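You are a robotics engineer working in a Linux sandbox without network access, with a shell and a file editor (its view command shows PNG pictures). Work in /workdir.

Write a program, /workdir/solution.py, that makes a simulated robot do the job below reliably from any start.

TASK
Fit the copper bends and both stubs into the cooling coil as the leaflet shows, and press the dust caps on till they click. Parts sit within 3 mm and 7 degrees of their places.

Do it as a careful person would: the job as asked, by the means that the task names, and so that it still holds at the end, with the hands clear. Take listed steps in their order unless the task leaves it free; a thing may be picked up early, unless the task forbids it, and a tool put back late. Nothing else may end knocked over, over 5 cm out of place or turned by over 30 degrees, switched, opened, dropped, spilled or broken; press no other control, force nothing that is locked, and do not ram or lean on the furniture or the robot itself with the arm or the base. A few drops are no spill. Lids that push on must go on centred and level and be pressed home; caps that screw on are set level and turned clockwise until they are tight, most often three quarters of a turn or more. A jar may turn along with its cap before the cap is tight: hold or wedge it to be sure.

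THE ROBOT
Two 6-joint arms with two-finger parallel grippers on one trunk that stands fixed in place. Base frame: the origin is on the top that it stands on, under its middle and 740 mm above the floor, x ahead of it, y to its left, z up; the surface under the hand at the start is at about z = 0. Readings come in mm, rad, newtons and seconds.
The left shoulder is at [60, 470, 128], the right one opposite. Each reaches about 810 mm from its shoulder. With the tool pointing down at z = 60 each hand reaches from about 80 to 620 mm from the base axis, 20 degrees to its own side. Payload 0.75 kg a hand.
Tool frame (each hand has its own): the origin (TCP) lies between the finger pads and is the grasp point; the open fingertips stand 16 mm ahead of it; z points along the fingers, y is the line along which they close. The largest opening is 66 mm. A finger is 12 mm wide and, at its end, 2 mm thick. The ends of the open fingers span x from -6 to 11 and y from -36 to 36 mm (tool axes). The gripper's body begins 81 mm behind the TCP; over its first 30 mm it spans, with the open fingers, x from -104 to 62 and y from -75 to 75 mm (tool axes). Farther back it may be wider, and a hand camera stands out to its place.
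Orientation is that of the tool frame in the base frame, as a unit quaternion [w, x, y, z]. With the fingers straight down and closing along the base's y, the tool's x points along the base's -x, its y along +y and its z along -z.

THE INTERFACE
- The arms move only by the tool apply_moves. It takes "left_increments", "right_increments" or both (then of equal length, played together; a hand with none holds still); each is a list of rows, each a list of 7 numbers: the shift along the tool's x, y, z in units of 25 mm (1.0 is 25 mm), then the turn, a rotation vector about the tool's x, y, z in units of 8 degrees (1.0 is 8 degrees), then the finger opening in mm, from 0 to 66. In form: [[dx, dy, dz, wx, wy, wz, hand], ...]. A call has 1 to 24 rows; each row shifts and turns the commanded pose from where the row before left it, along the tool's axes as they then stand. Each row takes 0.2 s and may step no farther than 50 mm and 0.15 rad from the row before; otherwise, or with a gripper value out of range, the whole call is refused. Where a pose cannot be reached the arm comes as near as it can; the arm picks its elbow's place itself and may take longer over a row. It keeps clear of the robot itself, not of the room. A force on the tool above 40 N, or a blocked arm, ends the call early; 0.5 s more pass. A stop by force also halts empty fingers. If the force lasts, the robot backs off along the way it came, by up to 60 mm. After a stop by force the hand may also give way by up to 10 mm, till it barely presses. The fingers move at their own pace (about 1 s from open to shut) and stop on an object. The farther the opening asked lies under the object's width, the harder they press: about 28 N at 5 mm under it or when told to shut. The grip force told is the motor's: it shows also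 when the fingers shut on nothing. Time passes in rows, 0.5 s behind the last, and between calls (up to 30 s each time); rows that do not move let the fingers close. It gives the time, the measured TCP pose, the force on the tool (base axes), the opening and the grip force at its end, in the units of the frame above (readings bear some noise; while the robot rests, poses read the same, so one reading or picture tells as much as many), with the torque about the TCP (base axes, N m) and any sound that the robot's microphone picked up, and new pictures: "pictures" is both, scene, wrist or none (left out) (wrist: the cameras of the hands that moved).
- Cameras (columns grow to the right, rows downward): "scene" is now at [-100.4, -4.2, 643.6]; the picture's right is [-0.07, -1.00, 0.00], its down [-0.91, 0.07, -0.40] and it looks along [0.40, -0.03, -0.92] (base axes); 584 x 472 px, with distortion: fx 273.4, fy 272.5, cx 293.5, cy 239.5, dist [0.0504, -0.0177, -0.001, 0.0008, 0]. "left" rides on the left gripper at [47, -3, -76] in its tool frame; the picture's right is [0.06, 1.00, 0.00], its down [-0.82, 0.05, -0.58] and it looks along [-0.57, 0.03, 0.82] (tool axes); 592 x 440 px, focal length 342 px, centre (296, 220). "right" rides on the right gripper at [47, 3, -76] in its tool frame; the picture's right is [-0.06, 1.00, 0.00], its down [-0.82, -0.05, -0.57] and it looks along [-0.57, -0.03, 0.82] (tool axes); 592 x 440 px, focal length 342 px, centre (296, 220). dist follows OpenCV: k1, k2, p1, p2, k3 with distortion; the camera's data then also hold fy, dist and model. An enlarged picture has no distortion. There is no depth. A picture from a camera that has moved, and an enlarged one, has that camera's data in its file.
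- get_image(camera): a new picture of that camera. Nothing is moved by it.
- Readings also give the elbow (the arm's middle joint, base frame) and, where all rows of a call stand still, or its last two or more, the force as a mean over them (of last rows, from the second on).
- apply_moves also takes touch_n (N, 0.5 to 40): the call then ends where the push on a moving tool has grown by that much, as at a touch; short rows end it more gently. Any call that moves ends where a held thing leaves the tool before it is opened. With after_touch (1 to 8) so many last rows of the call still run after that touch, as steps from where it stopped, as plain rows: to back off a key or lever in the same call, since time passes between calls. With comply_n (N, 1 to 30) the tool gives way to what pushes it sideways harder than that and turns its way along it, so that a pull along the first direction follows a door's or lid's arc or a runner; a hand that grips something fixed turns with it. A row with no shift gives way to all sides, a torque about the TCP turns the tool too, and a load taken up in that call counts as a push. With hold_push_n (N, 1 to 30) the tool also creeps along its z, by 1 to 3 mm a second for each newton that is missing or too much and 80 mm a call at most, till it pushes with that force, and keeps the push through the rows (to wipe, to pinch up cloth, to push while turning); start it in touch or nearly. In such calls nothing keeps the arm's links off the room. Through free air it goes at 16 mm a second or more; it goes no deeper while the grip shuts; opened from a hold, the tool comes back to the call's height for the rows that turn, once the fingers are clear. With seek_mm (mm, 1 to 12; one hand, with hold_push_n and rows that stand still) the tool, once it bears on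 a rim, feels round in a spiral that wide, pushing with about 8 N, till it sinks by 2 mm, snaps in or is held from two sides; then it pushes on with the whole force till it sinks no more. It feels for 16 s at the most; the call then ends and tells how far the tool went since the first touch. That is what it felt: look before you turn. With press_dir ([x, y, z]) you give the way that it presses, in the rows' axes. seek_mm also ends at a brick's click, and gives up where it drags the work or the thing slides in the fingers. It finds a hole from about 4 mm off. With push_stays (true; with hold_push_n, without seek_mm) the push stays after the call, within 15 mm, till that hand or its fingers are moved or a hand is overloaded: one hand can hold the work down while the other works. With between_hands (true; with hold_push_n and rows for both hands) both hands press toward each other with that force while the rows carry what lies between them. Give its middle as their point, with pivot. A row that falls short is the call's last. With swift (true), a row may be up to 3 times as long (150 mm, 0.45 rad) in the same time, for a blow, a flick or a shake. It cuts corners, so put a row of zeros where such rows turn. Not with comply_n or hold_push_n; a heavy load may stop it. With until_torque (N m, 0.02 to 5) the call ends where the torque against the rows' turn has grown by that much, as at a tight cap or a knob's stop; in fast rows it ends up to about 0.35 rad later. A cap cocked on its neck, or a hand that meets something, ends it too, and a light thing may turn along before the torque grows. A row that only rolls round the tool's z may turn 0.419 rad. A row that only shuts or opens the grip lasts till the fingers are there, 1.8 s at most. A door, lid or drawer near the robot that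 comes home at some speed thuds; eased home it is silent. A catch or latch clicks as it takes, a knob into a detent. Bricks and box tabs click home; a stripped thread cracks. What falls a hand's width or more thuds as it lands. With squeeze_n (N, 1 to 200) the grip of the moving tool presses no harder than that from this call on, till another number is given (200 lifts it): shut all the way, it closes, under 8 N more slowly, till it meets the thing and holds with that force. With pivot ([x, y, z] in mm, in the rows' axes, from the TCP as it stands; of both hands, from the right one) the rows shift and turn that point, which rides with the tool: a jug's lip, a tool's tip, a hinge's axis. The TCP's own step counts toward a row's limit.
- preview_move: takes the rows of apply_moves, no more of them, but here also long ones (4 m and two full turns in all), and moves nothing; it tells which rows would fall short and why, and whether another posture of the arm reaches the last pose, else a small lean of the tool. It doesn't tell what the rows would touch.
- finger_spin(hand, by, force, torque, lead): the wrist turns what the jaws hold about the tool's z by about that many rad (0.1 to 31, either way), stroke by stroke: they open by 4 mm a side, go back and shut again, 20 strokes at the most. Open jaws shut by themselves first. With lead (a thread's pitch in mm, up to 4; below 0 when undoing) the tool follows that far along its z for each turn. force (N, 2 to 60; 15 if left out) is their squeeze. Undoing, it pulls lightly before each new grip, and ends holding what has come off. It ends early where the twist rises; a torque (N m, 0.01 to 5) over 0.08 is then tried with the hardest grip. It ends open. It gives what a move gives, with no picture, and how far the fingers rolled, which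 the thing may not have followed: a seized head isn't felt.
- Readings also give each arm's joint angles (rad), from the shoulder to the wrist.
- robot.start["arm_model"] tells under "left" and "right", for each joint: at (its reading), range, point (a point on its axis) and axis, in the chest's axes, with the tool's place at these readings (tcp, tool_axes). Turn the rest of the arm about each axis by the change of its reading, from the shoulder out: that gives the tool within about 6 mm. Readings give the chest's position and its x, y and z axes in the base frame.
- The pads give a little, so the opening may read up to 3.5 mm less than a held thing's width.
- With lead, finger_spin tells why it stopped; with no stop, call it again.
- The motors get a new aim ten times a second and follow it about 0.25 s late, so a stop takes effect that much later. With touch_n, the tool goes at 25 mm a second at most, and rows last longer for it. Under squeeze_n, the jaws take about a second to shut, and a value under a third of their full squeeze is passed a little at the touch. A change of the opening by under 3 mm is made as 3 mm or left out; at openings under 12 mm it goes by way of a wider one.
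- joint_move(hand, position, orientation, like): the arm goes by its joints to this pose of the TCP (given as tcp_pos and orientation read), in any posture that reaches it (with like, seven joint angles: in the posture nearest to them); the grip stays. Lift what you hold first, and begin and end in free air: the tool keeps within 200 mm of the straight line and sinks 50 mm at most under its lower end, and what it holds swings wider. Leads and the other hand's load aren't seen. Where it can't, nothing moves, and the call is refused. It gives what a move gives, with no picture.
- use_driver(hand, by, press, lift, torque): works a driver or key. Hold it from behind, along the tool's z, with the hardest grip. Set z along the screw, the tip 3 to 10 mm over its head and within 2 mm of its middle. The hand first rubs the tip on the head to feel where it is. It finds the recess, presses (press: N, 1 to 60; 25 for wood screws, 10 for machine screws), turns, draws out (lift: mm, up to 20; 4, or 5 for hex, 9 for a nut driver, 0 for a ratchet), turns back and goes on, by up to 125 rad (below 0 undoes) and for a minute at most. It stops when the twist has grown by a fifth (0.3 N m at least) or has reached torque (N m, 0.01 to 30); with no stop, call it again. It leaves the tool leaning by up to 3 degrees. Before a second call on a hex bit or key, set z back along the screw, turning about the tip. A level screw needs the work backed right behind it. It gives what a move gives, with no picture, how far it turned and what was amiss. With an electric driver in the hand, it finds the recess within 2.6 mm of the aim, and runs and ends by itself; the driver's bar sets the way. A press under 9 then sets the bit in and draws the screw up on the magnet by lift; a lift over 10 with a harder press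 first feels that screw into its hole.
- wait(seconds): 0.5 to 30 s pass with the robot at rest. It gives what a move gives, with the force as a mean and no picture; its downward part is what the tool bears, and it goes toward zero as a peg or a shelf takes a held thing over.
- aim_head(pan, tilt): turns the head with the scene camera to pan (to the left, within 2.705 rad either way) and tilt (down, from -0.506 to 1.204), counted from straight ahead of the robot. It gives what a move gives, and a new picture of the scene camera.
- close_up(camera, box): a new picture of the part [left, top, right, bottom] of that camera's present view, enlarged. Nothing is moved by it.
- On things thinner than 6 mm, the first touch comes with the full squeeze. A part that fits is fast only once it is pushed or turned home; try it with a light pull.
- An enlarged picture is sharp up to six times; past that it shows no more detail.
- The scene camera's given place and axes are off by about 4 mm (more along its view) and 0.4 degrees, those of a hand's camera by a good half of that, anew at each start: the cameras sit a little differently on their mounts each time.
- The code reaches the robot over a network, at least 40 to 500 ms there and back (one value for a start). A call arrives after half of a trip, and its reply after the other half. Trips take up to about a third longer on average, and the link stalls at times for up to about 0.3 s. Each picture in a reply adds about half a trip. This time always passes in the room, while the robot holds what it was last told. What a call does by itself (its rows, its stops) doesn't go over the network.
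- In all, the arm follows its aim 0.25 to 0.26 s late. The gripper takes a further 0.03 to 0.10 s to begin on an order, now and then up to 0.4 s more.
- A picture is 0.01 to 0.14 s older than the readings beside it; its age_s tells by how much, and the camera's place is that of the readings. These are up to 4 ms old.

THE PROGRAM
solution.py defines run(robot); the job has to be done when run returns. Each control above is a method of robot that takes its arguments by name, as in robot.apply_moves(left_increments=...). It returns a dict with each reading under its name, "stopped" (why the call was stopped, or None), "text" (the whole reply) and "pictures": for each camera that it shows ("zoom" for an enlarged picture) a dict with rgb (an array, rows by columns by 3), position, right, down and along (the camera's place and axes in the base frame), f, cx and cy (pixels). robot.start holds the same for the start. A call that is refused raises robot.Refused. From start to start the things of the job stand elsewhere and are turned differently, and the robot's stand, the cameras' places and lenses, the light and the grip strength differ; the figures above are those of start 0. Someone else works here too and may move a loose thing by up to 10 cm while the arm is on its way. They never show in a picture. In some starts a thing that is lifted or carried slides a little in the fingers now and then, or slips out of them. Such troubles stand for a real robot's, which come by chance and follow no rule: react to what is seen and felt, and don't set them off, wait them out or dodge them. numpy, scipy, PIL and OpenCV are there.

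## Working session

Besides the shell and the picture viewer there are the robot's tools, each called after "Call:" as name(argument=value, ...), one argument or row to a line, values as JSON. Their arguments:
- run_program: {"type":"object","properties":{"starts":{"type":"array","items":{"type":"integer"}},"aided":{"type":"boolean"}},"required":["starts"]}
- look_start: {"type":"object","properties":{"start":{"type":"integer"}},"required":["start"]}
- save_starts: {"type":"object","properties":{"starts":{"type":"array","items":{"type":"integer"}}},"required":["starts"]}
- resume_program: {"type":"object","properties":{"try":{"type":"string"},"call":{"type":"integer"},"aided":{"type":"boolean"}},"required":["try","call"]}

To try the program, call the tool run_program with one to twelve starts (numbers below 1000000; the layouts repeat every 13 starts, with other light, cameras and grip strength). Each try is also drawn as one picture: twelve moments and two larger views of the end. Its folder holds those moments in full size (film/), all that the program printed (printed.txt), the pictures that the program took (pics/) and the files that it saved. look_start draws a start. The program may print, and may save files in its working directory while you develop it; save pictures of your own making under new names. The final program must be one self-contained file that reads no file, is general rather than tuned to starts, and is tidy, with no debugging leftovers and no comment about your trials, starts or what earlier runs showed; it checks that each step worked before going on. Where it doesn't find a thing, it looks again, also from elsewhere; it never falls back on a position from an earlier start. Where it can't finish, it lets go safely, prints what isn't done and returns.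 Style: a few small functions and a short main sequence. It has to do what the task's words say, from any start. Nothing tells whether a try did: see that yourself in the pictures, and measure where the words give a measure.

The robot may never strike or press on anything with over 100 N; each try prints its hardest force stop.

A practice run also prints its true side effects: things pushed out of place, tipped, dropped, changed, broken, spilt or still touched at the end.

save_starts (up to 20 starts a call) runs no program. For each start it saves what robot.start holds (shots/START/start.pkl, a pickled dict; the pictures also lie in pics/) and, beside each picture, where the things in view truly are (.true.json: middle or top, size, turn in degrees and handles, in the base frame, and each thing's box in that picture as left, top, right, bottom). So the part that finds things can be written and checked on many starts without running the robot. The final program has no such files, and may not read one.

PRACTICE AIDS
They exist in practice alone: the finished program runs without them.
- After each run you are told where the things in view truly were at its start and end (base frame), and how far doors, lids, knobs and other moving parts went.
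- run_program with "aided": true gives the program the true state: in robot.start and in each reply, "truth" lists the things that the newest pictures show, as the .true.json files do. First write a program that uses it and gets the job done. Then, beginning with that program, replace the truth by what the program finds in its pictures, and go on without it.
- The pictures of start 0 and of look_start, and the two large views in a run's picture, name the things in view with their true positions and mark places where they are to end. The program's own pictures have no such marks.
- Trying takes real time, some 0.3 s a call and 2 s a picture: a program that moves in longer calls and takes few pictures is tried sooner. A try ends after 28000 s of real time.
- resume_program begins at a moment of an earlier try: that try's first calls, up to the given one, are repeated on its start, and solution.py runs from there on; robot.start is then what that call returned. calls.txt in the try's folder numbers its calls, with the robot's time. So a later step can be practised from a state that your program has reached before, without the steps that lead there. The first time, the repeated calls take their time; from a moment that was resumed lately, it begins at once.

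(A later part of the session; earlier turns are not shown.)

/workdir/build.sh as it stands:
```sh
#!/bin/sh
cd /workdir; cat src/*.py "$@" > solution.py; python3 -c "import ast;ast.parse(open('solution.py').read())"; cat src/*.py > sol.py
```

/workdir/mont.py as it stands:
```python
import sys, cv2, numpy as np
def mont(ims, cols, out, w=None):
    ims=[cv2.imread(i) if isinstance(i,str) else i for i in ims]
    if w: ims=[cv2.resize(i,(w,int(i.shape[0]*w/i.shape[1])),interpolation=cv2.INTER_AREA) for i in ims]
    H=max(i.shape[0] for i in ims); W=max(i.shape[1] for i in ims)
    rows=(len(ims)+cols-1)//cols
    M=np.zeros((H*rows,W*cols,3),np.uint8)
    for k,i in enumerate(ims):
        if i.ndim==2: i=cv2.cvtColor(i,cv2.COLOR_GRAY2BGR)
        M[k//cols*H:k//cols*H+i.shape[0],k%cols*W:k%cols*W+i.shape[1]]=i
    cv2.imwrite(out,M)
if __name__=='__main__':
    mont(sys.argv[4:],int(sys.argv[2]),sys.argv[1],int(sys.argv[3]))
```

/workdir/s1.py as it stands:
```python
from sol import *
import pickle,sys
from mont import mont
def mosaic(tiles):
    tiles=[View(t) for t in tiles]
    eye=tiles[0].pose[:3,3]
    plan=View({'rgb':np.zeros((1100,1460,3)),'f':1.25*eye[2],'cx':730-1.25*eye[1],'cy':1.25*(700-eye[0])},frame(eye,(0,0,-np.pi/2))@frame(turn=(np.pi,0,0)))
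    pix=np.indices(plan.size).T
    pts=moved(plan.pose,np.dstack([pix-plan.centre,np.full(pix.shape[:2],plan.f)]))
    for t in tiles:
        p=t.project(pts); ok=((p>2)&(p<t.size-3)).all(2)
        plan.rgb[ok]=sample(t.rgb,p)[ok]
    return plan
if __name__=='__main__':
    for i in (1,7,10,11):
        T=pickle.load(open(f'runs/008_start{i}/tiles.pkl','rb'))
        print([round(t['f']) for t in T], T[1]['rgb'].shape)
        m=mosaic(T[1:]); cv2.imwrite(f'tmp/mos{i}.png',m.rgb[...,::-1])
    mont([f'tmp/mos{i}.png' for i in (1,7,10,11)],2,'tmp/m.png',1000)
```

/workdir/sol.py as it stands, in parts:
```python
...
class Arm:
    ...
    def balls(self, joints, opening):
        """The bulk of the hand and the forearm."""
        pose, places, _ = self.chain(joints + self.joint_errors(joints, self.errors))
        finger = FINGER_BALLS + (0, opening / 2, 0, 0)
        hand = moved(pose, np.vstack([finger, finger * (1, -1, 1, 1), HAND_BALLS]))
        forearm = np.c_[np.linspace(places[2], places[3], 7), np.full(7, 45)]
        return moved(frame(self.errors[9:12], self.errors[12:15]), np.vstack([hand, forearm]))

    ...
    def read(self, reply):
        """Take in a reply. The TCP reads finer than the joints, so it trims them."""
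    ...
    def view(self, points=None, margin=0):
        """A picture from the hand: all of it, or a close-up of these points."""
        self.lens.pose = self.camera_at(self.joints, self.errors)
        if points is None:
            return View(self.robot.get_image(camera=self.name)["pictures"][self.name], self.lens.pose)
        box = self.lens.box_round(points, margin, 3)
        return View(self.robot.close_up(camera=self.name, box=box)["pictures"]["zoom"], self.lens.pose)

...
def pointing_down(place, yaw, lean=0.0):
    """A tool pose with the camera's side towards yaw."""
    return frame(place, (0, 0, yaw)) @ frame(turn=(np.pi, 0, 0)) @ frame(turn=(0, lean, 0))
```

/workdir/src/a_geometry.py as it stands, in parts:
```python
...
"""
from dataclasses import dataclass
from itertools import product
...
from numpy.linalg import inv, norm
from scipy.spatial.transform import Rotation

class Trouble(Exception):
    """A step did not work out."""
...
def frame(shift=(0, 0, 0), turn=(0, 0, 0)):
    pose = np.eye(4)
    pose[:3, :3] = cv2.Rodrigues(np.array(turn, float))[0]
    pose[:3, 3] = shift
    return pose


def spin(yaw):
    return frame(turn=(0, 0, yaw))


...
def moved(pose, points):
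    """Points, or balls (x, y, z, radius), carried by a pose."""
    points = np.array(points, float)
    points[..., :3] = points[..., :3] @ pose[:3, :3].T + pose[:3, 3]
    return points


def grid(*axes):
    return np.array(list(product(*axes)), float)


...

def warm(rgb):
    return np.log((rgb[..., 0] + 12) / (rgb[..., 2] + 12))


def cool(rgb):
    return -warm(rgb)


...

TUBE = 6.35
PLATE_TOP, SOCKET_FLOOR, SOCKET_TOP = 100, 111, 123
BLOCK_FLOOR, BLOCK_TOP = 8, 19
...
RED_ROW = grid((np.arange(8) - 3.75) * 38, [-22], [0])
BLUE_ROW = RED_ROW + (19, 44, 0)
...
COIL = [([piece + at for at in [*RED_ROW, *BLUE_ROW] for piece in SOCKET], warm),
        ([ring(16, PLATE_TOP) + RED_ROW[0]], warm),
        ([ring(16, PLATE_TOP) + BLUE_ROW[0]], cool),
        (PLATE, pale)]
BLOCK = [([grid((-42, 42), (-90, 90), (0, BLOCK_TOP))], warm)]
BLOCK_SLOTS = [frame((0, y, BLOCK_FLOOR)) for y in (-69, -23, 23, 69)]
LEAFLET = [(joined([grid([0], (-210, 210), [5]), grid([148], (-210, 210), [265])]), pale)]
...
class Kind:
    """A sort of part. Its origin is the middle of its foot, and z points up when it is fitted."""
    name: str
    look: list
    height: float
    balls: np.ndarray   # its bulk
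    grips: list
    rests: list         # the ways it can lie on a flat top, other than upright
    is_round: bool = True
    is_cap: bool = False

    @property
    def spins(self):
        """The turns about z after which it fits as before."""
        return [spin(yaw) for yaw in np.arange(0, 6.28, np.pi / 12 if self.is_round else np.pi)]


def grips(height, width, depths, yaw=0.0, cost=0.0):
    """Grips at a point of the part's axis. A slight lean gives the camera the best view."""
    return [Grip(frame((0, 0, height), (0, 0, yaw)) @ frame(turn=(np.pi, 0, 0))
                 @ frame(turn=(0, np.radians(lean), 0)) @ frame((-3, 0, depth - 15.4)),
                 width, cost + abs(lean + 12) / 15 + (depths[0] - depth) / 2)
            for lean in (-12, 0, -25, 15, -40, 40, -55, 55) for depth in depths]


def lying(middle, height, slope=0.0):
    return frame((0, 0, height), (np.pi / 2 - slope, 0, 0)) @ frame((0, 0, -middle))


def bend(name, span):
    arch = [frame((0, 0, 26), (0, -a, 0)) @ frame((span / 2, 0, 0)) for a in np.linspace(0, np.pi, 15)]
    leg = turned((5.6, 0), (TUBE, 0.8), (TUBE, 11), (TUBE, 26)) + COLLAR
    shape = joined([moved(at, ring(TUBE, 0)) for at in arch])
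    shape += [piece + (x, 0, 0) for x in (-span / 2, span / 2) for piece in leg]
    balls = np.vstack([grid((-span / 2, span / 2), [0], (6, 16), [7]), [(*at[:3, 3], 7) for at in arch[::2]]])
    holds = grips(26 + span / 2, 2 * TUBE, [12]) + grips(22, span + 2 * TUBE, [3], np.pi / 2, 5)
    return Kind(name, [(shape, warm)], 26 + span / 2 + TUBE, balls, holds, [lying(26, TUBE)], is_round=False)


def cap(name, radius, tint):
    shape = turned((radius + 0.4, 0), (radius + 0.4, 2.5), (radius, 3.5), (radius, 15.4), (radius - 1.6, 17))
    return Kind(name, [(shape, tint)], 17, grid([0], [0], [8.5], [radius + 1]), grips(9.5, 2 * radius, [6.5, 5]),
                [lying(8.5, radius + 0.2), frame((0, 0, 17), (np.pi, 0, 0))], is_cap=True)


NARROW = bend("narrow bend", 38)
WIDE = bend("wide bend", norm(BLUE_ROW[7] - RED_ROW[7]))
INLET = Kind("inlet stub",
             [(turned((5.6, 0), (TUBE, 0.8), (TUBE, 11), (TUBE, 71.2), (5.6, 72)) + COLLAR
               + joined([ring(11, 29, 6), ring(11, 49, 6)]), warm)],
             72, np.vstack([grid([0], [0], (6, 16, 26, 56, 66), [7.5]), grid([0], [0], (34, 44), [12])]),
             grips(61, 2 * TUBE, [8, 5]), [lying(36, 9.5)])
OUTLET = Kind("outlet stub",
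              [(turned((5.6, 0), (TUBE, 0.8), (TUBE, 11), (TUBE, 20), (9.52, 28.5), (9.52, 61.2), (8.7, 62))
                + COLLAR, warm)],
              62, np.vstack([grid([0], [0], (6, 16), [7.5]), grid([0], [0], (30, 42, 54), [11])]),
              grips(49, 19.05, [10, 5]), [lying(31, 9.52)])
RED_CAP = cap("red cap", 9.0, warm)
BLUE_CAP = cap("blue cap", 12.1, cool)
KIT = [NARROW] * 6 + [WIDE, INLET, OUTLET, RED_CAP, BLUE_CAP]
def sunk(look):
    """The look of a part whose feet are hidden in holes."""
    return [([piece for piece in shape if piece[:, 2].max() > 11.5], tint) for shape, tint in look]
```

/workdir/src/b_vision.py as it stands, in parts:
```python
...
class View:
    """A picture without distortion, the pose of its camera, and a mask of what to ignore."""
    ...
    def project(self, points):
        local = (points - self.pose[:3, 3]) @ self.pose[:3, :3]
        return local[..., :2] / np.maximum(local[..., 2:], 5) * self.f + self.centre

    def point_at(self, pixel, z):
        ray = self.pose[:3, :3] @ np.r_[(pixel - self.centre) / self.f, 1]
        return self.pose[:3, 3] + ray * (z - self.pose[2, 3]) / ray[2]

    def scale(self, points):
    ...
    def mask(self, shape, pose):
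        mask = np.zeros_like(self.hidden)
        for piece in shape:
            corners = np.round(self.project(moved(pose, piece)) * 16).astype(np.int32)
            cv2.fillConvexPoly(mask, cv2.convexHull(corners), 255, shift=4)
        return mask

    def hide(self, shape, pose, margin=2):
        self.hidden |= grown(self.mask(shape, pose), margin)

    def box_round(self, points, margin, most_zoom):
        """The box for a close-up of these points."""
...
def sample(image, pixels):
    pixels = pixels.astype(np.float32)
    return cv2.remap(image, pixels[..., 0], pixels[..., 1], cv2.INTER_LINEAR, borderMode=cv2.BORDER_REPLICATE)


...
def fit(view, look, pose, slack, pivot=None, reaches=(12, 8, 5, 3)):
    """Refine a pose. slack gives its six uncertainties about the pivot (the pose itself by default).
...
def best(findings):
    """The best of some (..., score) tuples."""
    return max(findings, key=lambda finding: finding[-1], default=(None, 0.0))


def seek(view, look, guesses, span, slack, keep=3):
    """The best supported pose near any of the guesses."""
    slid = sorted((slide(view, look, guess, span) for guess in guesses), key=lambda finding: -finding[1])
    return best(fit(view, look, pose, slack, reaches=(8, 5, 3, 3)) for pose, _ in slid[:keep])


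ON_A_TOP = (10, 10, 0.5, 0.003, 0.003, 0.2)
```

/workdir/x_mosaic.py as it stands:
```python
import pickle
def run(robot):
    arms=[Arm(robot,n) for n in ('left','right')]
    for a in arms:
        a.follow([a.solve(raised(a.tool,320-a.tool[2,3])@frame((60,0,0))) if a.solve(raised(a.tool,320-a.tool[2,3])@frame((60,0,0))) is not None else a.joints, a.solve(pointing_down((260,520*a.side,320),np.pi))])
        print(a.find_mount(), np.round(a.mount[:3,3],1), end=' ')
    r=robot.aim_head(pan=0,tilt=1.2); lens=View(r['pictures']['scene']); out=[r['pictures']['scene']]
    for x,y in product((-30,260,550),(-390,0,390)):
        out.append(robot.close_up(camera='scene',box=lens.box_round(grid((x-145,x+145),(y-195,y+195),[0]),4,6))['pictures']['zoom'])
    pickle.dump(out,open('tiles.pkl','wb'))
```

View /workdir/tmp/m.png

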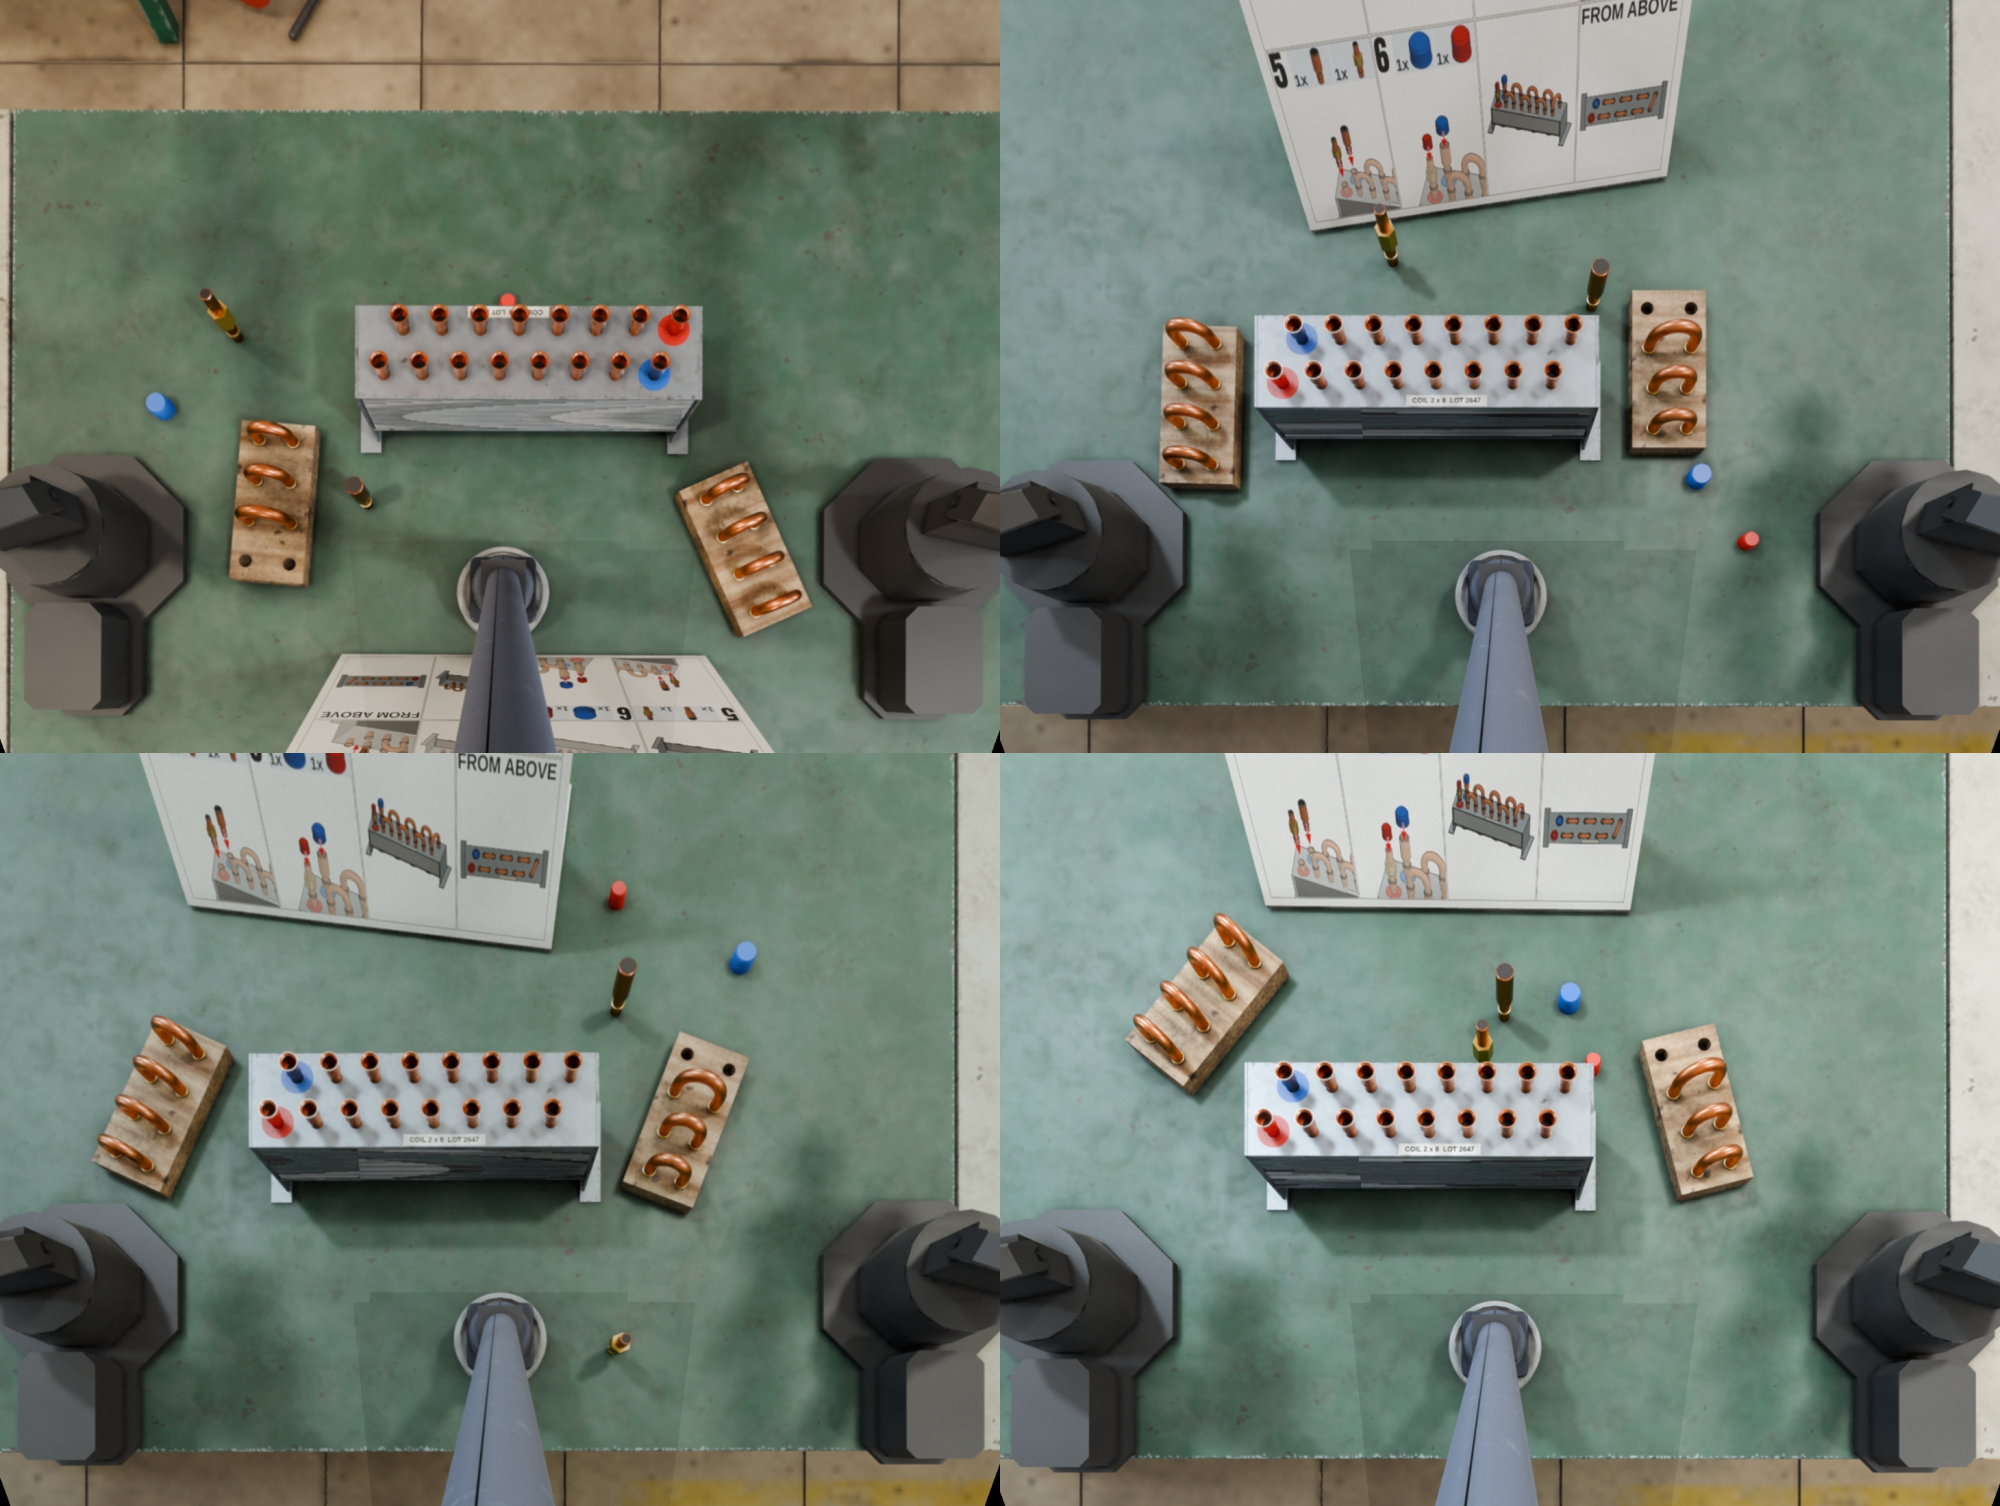

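```bash
cd /workdir && ls runs/008_start0/film | head -30; cat runs/008_start0/printed.txt; ls shots/0/pics; python3 -c "
import json;d=json.load(open('shots/1/pics/000_scene.true.json'));print(json.dumps(d)[:900])"
cat > s2.py <<'E'
from s1 import *
import json,glob
def truth(i):
    out={}
    for f in glob.glob(f'shots/{i%13}/pics/*.true.json'):
        d=json.load(open(f))
        for t in (d if isinstance(d,list) else d['things']):
            out[(t['name'],tuple(np.round(t['middle'])))]=t
    return list(out.values())
if __name__=='__main__':
  K={'inlet stub':INLET,'wide outlet stub':OUTLET,'red dust cap':RED_CAP,'blue dust cap':BLUE_CAP}
  ims=[]
  for i in range(12):
    T=pickle.load(open(f'runs/008_start{i}/tiles.pkl','rb')); m=mosaic(T[1:])
    L=np.log(m.rgb+12); r=L[...,0]-L[...,1]; b=L[...,2]-L[...,1]
    print(i,'mat',np.round([np.median(r),np.median(b),np.median(m.rgb.min(-1))],2),end=' | ')
    for t in truth(i):
        if t['name'] in K:
            k=K[t['name']]; p,s=seek(m,k.look,[frame((*t['middle'][:2],0))],20,ON_A_TOP)
            mk=cv2.erode(m.mask(k.look[0][0],p),np.ones((3,3)))>0
            print(k.name[:4],'%.2f'%s,np.round(np.percentile(r[mk],[20,50,80]),1),np.round(np.percentile(b[mk],[20,50,80]),1),end=' ')
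    print()
E
python3 s2.py
```

```text
00_0s.png
01_5s.png
02_11s.png
03_11s.png
04_16s.png
05_22s.png
06_28s.png
07_34s.png
08_39s.png
09_39s.png
10_43s.png
11_46s.png
True [ 50.4  -4.1 -78.7] True [ 44.8   2.5 -71.5] 000_left.json
000_left.png
000_left.true.json
000_right.json
000_right.png
000_right.true.json
000_scene.json
000_scene.png
000_scene.true.json
{"time_s": 0.0, "things": [{"name": "narrow coil bend", "centre": [118.0, -246.0, 35.0], "size": [55.0, 13.0, 53.0], "yaw": 114.0, "tilt": 0, "foot_top_z": [8.0, 61.0], "box": [385, 243, 406, 257]}, {"name": "narrow coil bend", "centre": [76.0, -265.0, 35.0], "size": [55.0, 13.0, 53.0], "yaw": 114.0, "tilt": 0, "foot_top_z": [8.0, 61.0], "box": [394, 260, 416, 273]}, {"name": "narrow coil bend", "centre": [34.0, -284.0, 35.0], "size": [55.0, 13.0, 53.0], "yaw": 114.0, "tilt": 0, "foot_top_z": [8.0, 61.0], "box": [403, 277, 427, 290]}, {"name": "narrow coil bend", "centre": [-8.0, -302.0, 35.0], "size": [55.0, 13.0, 53.0], "yaw": 114.0, "tilt": 0, "foot_top_z": [8.0, 61.0], "box": [413, 296, 438, 308]}, {"name": "narrow coil bend", "centre": [175.0, 257.0, 35.0], "size": [55.0, 13.0, 53.0], "yaw": 86.0, "tilt": 0, "foot_top_z": [8.0, 61.0], "box": [197, 215, 218, 226]}, {"name": "narrow c
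0 mat [-8.0000e-02 -6.0000e-02  1.3352e+02] | Traceback (most recent call last):
  File "/workdir/s2.py", line 17, in <module>
    for t in truth(i):
             ~~~~~^^^
  File "/workdir/s2.py", line 8, in truth
    out[(t['name'],tuple(np.round(t['middle'])))]=t
                                  ~^^^^^^^^^^
KeyError: 'middle'
```

```bash
cd /workdir && sed -i "s/t\['middle'\]/t['centre']/g" s2.py && sed -i '1a np.set_printoptions(suppress=True,linewidth=200)' s2.py && python3 s2.py
```

```text
0 mat [ -0.08  -0.06 133.52] | inle 0.82 [0.1 0.2 0.4] [-1.3 -0.7 -0.2] outl 0.51 [0.  0.1 0.2] [-0.6 -0.2 -0. ] red  0.97 [0.4 0.9 1.7] [-0.5 -0.2 -0. ] blue 0.96 [-1.2 -0.2 -0.1] [0.2 0.2 0.5] 
1 mat [-0.12 -0.19 90.67] | inle 0.93 [0.2 0.3 0.5] [-1.5 -1.1 -0.7] outl 0.93 [0.1 0.2 0.3] [-0.7 -0.4 -0.1] blue 0.92 [-1.2 -0.3 -0.2] [0.3 0.3 0.5] 
2 mat [ -0.07  -0.09 127.42] | inle 0.61 [0.  0.2 0.4] [-1.4 -0.8 -0.2] outl 0.93 [0.1 0.3 0.3] [-1.1 -0.7 -0.1] red  1.00 [0.4 1.  1.6] [-0.8 -0.3 -0. ] blue 0.95 [-1.2 -0.3 -0.2] [0.3 0.3 0.6] 
3 mat [ -0.12  -0.14 117.26] | inle 0.55 [0.1 0.3 0.6] [-1.1 -0.5 -0.2] outl 0.90 [0.1 0.3 0.3] [-1.1 -0.8 -0.1] red  0.86 [0.4 0.5 1.6] [-0.6 -0.1 -0.1] blue 0.95 [-1.4 -0.4 -0.3] [0.3 0.4 0.5] 
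4 mat [ -0.12  -0.1  120.02] | inle 0.81 [0.2 0.4 0.6] [-1.6 -1.  -0.3] outl 0.81 [0.1 0.2 0.3] [-0.9 -0.6 -0.1] red  1.00 [0.6 1.2 1.7] [-0.7 -0.3 -0.1] blue 0.28 [-0.  0.  0.] [-0. -0.  0.] 
5 mat [ -0.13  -0.11 110.91] | inle 0.86 [0.1 0.1 0.4] [-1.2 -0.7 -0.1] outl 0.77 [0.  0.2 0.3] [-1.  -0.6 -0.1] red  0.88 [0.5 0.6 1.6] [-0.4 -0.1 -0.1] blue 0.93 [-1.4 -0.2 -0.2] [0.2 0.3 0.6] 
6 mat [ -0.06  -0.16 120.12] | inle 0.90 [0.1 0.2 0.4] [-1.4 -1.  -0.4] outl 0.93 [0.1 0.3 0.4] [-1.2 -0.8 -0.2] red  1.00 [0.5 1.1 1.6] [-0.8 -0.4 -0.1] blue 0.99 [-1.2 -0.5 -0.2] [0.2 0.3 0.5] 
7 mat [ -0.13  -0.07 112.28] | inle 0.80 [0.  0.2 0.4] [-1.3 -0.9 -0.3] outl 0.96 [0.  0.2 0.3] [-0.9 -0.6 -0.1] red  0.96 [0.5 0.7 1.6] [-0.5 -0.1 -0.1] blue 0.85 [-1.4 -0.1 -0.1] [0.2 0.2 0.6] 
8 mat [ -0.08  -0.13 118.83] | inle 0.62 [0.  0.2 0.5] [-1.4 -0.6 -0.1] outl 0.94 [0.  0.1 0.3] [-0.5 -0.3 -0.1] red  1.00 [0.6 1.2 1.8] [-0.7 -0.3 -0.1] blue 0.92 [-1.4 -0.2 -0.1] [0.2 0.2 0.6] 
9 mat [ -0.06  -0.17 134.89] | inle 0.77 [0.1 0.2 0.3] [-1.2 -0.6 -0.2] outl 0.78 [0.1 0.2 0.3] [-1.  -0.5 -0.2] red  1.00 [0.5 1.1 1.5] [-1.  -0.5 -0.1] blue 0.93 [-1.1 -0.1 -0.1] [0.1 0.2 0.5] 
10 mat [ -0.15  -0.11 104.94] | inle 0.78 [0.1 0.2 0.3] [-1.  -0.5 -0.2] outl 0.94 [0.1 0.2 0.3] [-1.  -0.8 -0.1] red  1.00 [0.6 1.3 1.7] [-0.6 -0.3 -0.1] blue 0.96 [-1.4 -0.5 -0.2] [0.3 0.4 0.6] 
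11 mat [ -0.15  -0.07 124.86] | inle 0.74 [-0.   0.2  0.5] [-1.4 -0.7 -0.3] outl 0.95 [0.  0.2 0.3] [-1.  -0.7 -0.1] red  0.69 [-0.   0.5  0.5] [-0.1 -0.1  0. ] blue 0.93 [-1.5 -0.4 -0.2] [0.3 0.4 0.6] 
```

```bash
cd /workdir && python3 - <<'E'
import re
p='src/a_geometry.py'; s=open(p).read()
s=s.replace('''def warm(rgb):
    return np.log((rgb[..., 0] + 12) / (rgb[..., 2] + 12))


def cool(rgb):
    return -warm(rgb)
''','''def ruddy(rgb):
    return np.log((rgb[..., 0] + 12) / (rgb[..., 1] + 12))


def cool(rgb):
    return np.log((rgb[..., 2] + 12) / (rgb[..., 1] + 12))


def warm(rgb):
    return ruddy(rgb) - 0.7 * cool(rgb)
''')
s=s.replace('''TUBE = 6.35
''','''def is_red(rgb):
    return (ruddy(rgb) > 0.25) & (ruddy(rgb) + 1.5 * cool(rgb) > 0.15)


def is_blue(rgb):
    return (cool(rgb) > 0.1) & (cool(rgb) - ruddy(rgb) > 0.22)


def is_brown(rgb):
    return (ruddy(rgb) > 0.03) & (warm(rgb) > 0.15) & ~is_red(rgb)


def is_white(rgb):
    return (abs(ruddy(rgb)) < 0.07) & (abs(cool(rgb)) < 0.12) & (rgb.min(-1) > 130)


TUBE = 6.35
''')
s=s.replace('''    look: list
    height''','''    look: list
    colour: object
    height''')
s=s.replace('[(shape, warm)], 26 + span / 2 + TUBE, balls, holds, [lying(26, TUBE)], is_round=False)','[(shape, warm)], is_brown, 26 + span / 2 + TUBE, balls, holds, [lying(26, TUBE)], is_round=False)')
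s=s.replace('def cap(name, radius, tint):','def cap(name, radius, tint, colour):')
s=s.replace('''[(shape, tint)], 17, grid([0], [0], [8.5], [radius + 1]), grips(9.5, 2 * radius, [6.5, 5]),
                [lying''','''[(shape, tint)], colour, 17, grid([0], [0], [8.5], [radius + 1]),
                grips(9.5, 2 * radius, [6.5, 5]), [lying''')
s=s.replace("             72, np.vstack","             is_brown, 72, np.vstack").replace("              62, np.vstack","              is_brown, 62, np.vstack")
s=s.replace('9.0, warm)','9.0, warm, is_red)').replace('12.1, cool)','12.1, cool, is_blue)')
open(p,'w').write(s)
p='src/b_vision.py'; s=open(p).read()
s=s.replace('''    def point_at(self, pixel, z):
        ray = self.pose[:3, :3] @ np.r_[(pixel - self.centre) / self.f, 1]
        return self.pose[:3, 3] + ray * (z - self.pose[2, 3]) / ray[2]
''','''    def point_at(self, pixels, z):
        rays = (pixels - self.centre) / self.f @ self.pose[:3, :2].T + self.pose[:3, 2]
        return self.pose[:3, 3] + rays * (z - self.pose[2, 3]) / rays[..., 2:]
''')
s=s.replace('''ON_A_TOP = (''','''def patches(view, colour, smallest, largest, thinnest=1):
    """The borders of the patches of a colour that cover between so many square mm of the bench."""
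    mask = (colour(view.rgb) & (view.hidden == 0)).astype(np.uint8)
    for operation, size in ((cv2.MORPH_CLOSE, 5), (cv2.MORPH_OPEN, thinnest)):
        mask = cv2.morphologyEx(mask, operation, cv2.getStructuringElement(cv2.MORPH_ELLIPSE, (size, size)))
    borders = [border[:, 0] for border in cv2.findContours(mask, cv2.RETR_EXTERNAL, cv2.CHAIN_APPROX_NONE)[0]]
    return [b for b in borders if smallest < cv2.contourArea(view.point_at(b, 0).astype(np.float32)) < largest]


def overlap(view, look, pose, border):
    """How well a shape and a patch cover each other, from 0 to 1."""
    shape = view.mask(look[0][0], pose) & ~view.hidden
    patch = cv2.fillPoly(np.zeros_like(shape), [border], 255)
    return np.count_nonzero(shape & patch) / np.count_nonzero(shape | patch)


ON_A_TOP = (''')
open(p,'w').write(s)
E
cat > src/d_bench.py <<'E'

# ---------------------------------------------------------------- what stands where

def plan_view(robot):
    """The bench seen straight down from the head, pieced together from close-ups."""
    lens = View(robot.aim_head(pan=0, tilt=1.2)["pictures"]["scene"])
    eye, scale = lens.pose[:3, 3], 1.25
    blank = {"rgb": np.zeros((1100, 1460, 3)), "f": scale * eye[2], "cx": 730, "cy": scale * (700 - eye[0])}
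    plan = View(blank, pointing_down(eye, -np.pi / 2))
    ground = plan.point_at(np.indices(plan.size).T, 0)
    for x, y in product((-30, 260, 550), (-390, 390, 0)):
        box = lens.box_round(grid((x - 145, x + 145), (y - 195, y + 195), [0]), 4, 6)
        tile = View(robot.close_up(camera="scene", box=box)["pictures"]["zoom"])
        pixels = tile.project(ground)
        inside = ((pixels > 2) & (pixels < tile.size - 3)).all(2)
        plan.rgb[inside] = sample(tile.rgb, pixels)[inside]
    return plan


def bearing(vector):
    return np.arctan2(vector[1], vector[0])


def find_coil(view):
    """The coil's pose, starting from the red and the blue disc that lie side by side on it."""
    reds, blues = ([view.point_at(np.array(cv2.minEnclosingCircle(border)[0]), PLATE_TOP) * (1, 1, 0)
                    for border in patches(view, colour, 150, 2000, 3)] for colour in (is_red, is_blue))
    gap = BLUE_ROW[0] - RED_ROW[0]
    guesses = [frame(red, (0, 0, bearing(blue - red) - bearing(gap) + turn)) @ frame(-RED_ROW[0])
               for red, blue in product(reds, blues) if abs(norm(blue - red) - norm(gap)) < 12
               for turn in np.linspace(-0.24, 0.24, 13)]
    pose, support = seek(view, COIL, guesses, 15, (10, 10, 8, 0.007, 0.007, 0.1))
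    return pose if support > 0.55 else None


def find_leaflet(view):
    """The leaflet's pose, from a long side of a white patch that may be its lower edge."""
    guesses = []
    for border in patches(view, is_white, 8000, 400000, 5):
        corners = view.point_at(cv2.approxPolyDP(cv2.convexHull(border), 6, True)[:, 0], 5) * (1, 1, 0)
        for a, b in zip(corners, np.roll(corners, -1, 0)):
            if 120 < norm(b - a) < 450:
                guesses += [frame(end, (0, 0, bearing(b - a) - np.pi / 2)) @ frame((0, y, 0))
                            for end, y in ((a, 210), (b, -210))]
    pose, support = seek(view, LEAFLET, guesses, 15, ON_A_TOP)
    return pose if support > 0.5 else None


def find_blocks(view):
    for border in patches(view, is_brown, 11000, 26000, 15):
        (x, y), (across, along), degrees = cv2.minAreaRect(view.point_at(border, 12)[:, :2].astype(np.float32))
        yaw = np.radians(degrees + 90 * (across > along))
        pose, support = seek(view, BLOCK, [frame((x, y, 0), (0, 0, yaw + d)) for d in (-0.1, 0, 0.1)], 15, ON_A_TOP)
        if support > 0.5:
            yield pose


def find_bends(view, block):
    for slot in BLOCK_SLOTS:
        kind, pose, support = best((kind, *fit(view, sunk(kind.look), block @ slot, (1, 1, 0.5, 0.01, 0.01, 0.02),
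                                               reaches=(4, 3, 3))) for kind in (NARROW, WIDE))
        if support > 0.55:
            yield Part(kind, pose)


def recognise(view, border, kinds):
    """The kind and the pose, standing or else lying, that explain a patch best, and a score up to 2."""
    def match(kind, rests, turns):
        guesses = []
        for rest, yaw in product(rests, turns):
            middle = moved(spin(yaw) @ rest, (0, 0, kind.height / 2))
            guesses.append(frame(view.point_at(border.mean(0), middle[2]) - middle) @ spin(yaw) @ rest)
        pose, support = seek(view, kind.look, guesses, 25 * view.scale(guesses[0][:3, 3]), ON_A_TOP)
        return kind, pose, support + overlap(view, kind.look, pose, border)

    standing = best(match(kind, [np.eye(4)], np.arange(0, 1 if kind.is_round else np.pi, 0.35)) for kind in kinds)
    if standing[-1] > 1.45:
        return standing
    return best([standing] + [match(kind, kind.rests, np.arange(0, 6.28, 0.35)) for kind in kinds])


@dataclass(eq=False)
class Part:
    kind: Kind
    pose: np.ndarray
    fitted: bool = False

    @property
    def look(self):
        in_a_hole = self.pose[2, 2] > 0.9 and self.pose[2, 3] > BLOCK_FLOOR / 2 and not self.kind.is_cap
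        return sunk(self.kind.look) if in_a_hole else self.kind.look


class Bench:
    """Everything that is not in a hand."""

    # The robot's own post and turrets are balls, and its base plates are boxes (pose, half sizes).
    ROBOT_BALLS = np.vstack([np.linspace((0, 0, 0, 56), (-230, 0, 420, 40), 14), grid([60], (-470, 470), (40, 120), [85])])
    ROBOT_BOXES = [(frame((60, y, 0), (0, 0, yaw)), (102, 42, 25)) for y in (-470, 470) for yaw in np.arange(4) * np.pi / 4]

    def __init__(self):
        self.coil = self.leaflet = None
        self.blocks, self.parts = [], []

    def missing(self):
        return list((Counter(KIT) - Counter(part.kind for part in self.parts)).elements())

    def boxes(self):
        boxes = [(self.coil @ frame((0, 0, 50)), (172, 48, 50)), (self.coil, (190, 58, 4))]
        boxes += [(block @ frame((0, 0, 9.5)), (42, 90, 9.5)) for block in self.blocks]
        if self.leaflet is not None:
            boxes.append((self.leaflet @ frame((74, 0, 135), (0, 0.517, 0)) @ frame((4, 0, 0)), (6, 212, 154)))
            boxes.append((self.leaflet @ frame((170, 0, 132)), (24, 212, 132)))
        return boxes

    def clearance(self, balls, ignore=()):
        """The smallest gap between these balls and anything on the bench."""
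        sockets = np.c_[np.vstack([RED_ROW, BLUE_ROW]) + (0, 0, SOCKET_TOP - 8), np.full(16, 11)]
        others = np.vstack([self.ROBOT_BALLS, moved(self.coil, sockets)]
                           + [moved(part.pose, part.kind.balls) for part in self.parts if part not in ignore])
        gaps = [balls[:, 2], (cdist(balls[:, :3], others[:, :3]) - others[:, 3]).min(1)]
        gaps += [norm(np.maximum(abs((balls[:, :3] - pose[:3, 3]) @ pose[:3, :3]) - half, 0), axis=1)
                 for pose, half in self.boxes() + self.ROBOT_BOXES]
        return (np.min(gaps, 0) - balls[:, 3]).min()

    def survey(self, view):
        """Find everything afresh in a plan view; what is fitted or fixed stays as known."""
        if self.coil is None:
            self.place_coil(view)
        view.pose = self.head_error @ view.pose
        if self.leaflet is None:
            self.leaflet = find_leaflet(view)
        self.blocks = list(find_blocks(view))
        self.parts = [part for part in self.parts if part.fitted]
        self.parts += [part for block in self.blocks for part in find_bends(view, block)]
        self.spot(view)

    def place_coil(self, view):
        """The coil stands level on the bench, which tells the error of the head camera's height."""
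        seen = find_coil(view)
        if seen is None:
            raise Trouble("the coil is not in sight")
        self.head_error = frame((0, 0, -seen[2, 3]))
        self.coil = frame(moved(seen, (0, 0, PLATE_TOP)) * (1, 1, 0), (0, 0, bearing(seen[:, 0])))

    def spot(self, view):
        """Look for the missing parts among the patches that nothing known accounts for."""
        for pose, half in self.boxes():
            view.hide([grid(*[(-1, 1)] * 3) * half], pose)
        for shape, pose in [(COIL[0][0], self.coil)] + [(part.kind.look[0][0], part.pose) for part in self.parts]:
            view.hide(shape, pose, 3)
        missing = list(dict.fromkeys(self.missing()))
        findings = [recognise(view, border, [kind for kind in missing if kind.colour is colour])
                    for colour in dict.fromkeys(kind.colour for kind in missing)
                    for border in patches(view, colour, 150, 3500, 3)]
        for kind, pose, score in sorted(findings, key=lambda finding: -finding[-1]):
            if score > 1.3 and kind in self.missing():
                self.parts.append(Part(kind, pose))

E
python3 - <<'E'
p='/workdir/src/a_geometry.py'; s=open(p).read()
s=s.replace("from dataclasses import","from collections import Counter\nfrom dataclasses import").replace("from scipy.spatial.transform","from scipy.spatial.distance import cdist\nfrom scipy.spatial.transform")
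open(p,'w').write(s)
p='/workdir/src/b_vision.py'; s=open(p).read()
s=s.replace("return best(fit(view, look, pose, slack, reaches=(8, 5, 3, 3)) for pose, _ in slid[:keep])","return best(fit(view, look, pose, slack, frame(pose[:3, 3]), (8, 5, 3, 3)) for pose, _ in slid[:keep])")
s=s.replace('"""The best supported pose near any of the guesses."""','"""The best supported pose near any of the guesses; slack is along the base\'s axes."""')
open(p,'w').write(s)
E
./build.sh x_mosaic.py
cat > s3.py <<'E'
import sol,time
from s2 import *
class R:
    def __init__(s,T): s.T=T
    def aim_head(s,**k): s.i=0; return {'pictures':{'scene':s.T[0]}}
    def close_up(s,**k): s.i+=1; return {'pictures':{'zoom':s.T[[0,1,3,2,4,6,5,7,9,8][s.i]]}}
o=sol.recognise
def rec(*a):
    r=o(*a); print('   rec',r[0].name,np.round(r[1][:3,3]),round(r[1][2,2],1),round(r[2],2)); return r
sol.recognise=rec
os_=sol.seek
def sk(v,look,*a,**k):
    r=os_(v,look,*a,**k)
    for n in ('COIL','BLOCK','LEAFLET'):
        if look is getattr(sol,n): print('   ',n,None if r[0] is None else np.round(r[0][:3,3]),round(r[1],2),end='')
    return r
sol.seek=sk
for i in map(int,sys.argv[1:]) if sys.argv[1:] else range(12):
    T=pickle.load(open(f'runs/008_start{i}/tiles.pkl','rb')); t0=time.time()
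    v=plan_view(R(T)); b=Bench(); b.survey(v)
    tr=np.array([t['centre'] for t in truth(i)])
    v.hidden[:]=0
    print(i,'%.1fs'%(time.time()-t0),'missing',[k.name for k in b.missing()],'err',[int(norm(tr[:,:2]-p.pose[:2,3],axis=1).min()) for p in b.parts],
      [[int(100*fit(v,sunk(k.look),bl@s,(1,1,.5,.01,.01,.02),reaches=(4,3,3))[1]) for k in (NARROW,WIDE)] for bl in b.blocks for s in BLOCK_SLOTS])
E
python3 s3.py
```

```text
Traceback (most recent call last):
  File "/workdir/s3.py", line 20, in <module>
    v=plan_view(R(T)); b=Bench(); b.survey(v)
                                  ~~~~~~~~^^^
  File "/workdir/sol.py", line 727, in survey
    self.place_coil(view)
    ~~~~~~~~~~~~~~~^^^^^^
  File "/workdir/sol.py", line 738, in place_coil
    seen = find_coil(view)
  File "/workdir/sol.py", line 624, in find_coil
    reds, blues = ([view.point_at(np.array(cv2.minEnclosingCircle(border)[0]), PLATE_TOP) * (1, 1, 0)
    ^^^^^^^^^^^
  File "/workdir/sol.py", line 625, in <genexpr>
    for border in patches(view, colour, 150, 2000, 3)] for colour in (is_red, is_blue))
                  ~~~~~~~^^^^^^^^^^^^^^^^^^^^^^^^^^^^
  File "/workdir/sol.py", line 373, in patches
    return [b for b in borders if smallest < cv2.contourArea(view.point_at(b, 0).astype(np.float32)) < largest]
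                                             ~~~~~~~~~~~~~~~^^^^^^^^^^^^^^^^^^^^^^^^^^^^^^^^^^^^^^^^
cv2.error: OpenCV(4.12.0) /io/opencv/modules/imgproc/src/shapedescr.cpp:315: error: (-215:Assertion failed) npoints >= 0 && (depth == CV_32F || depth == CV_32S) in function 'contourArea'
```

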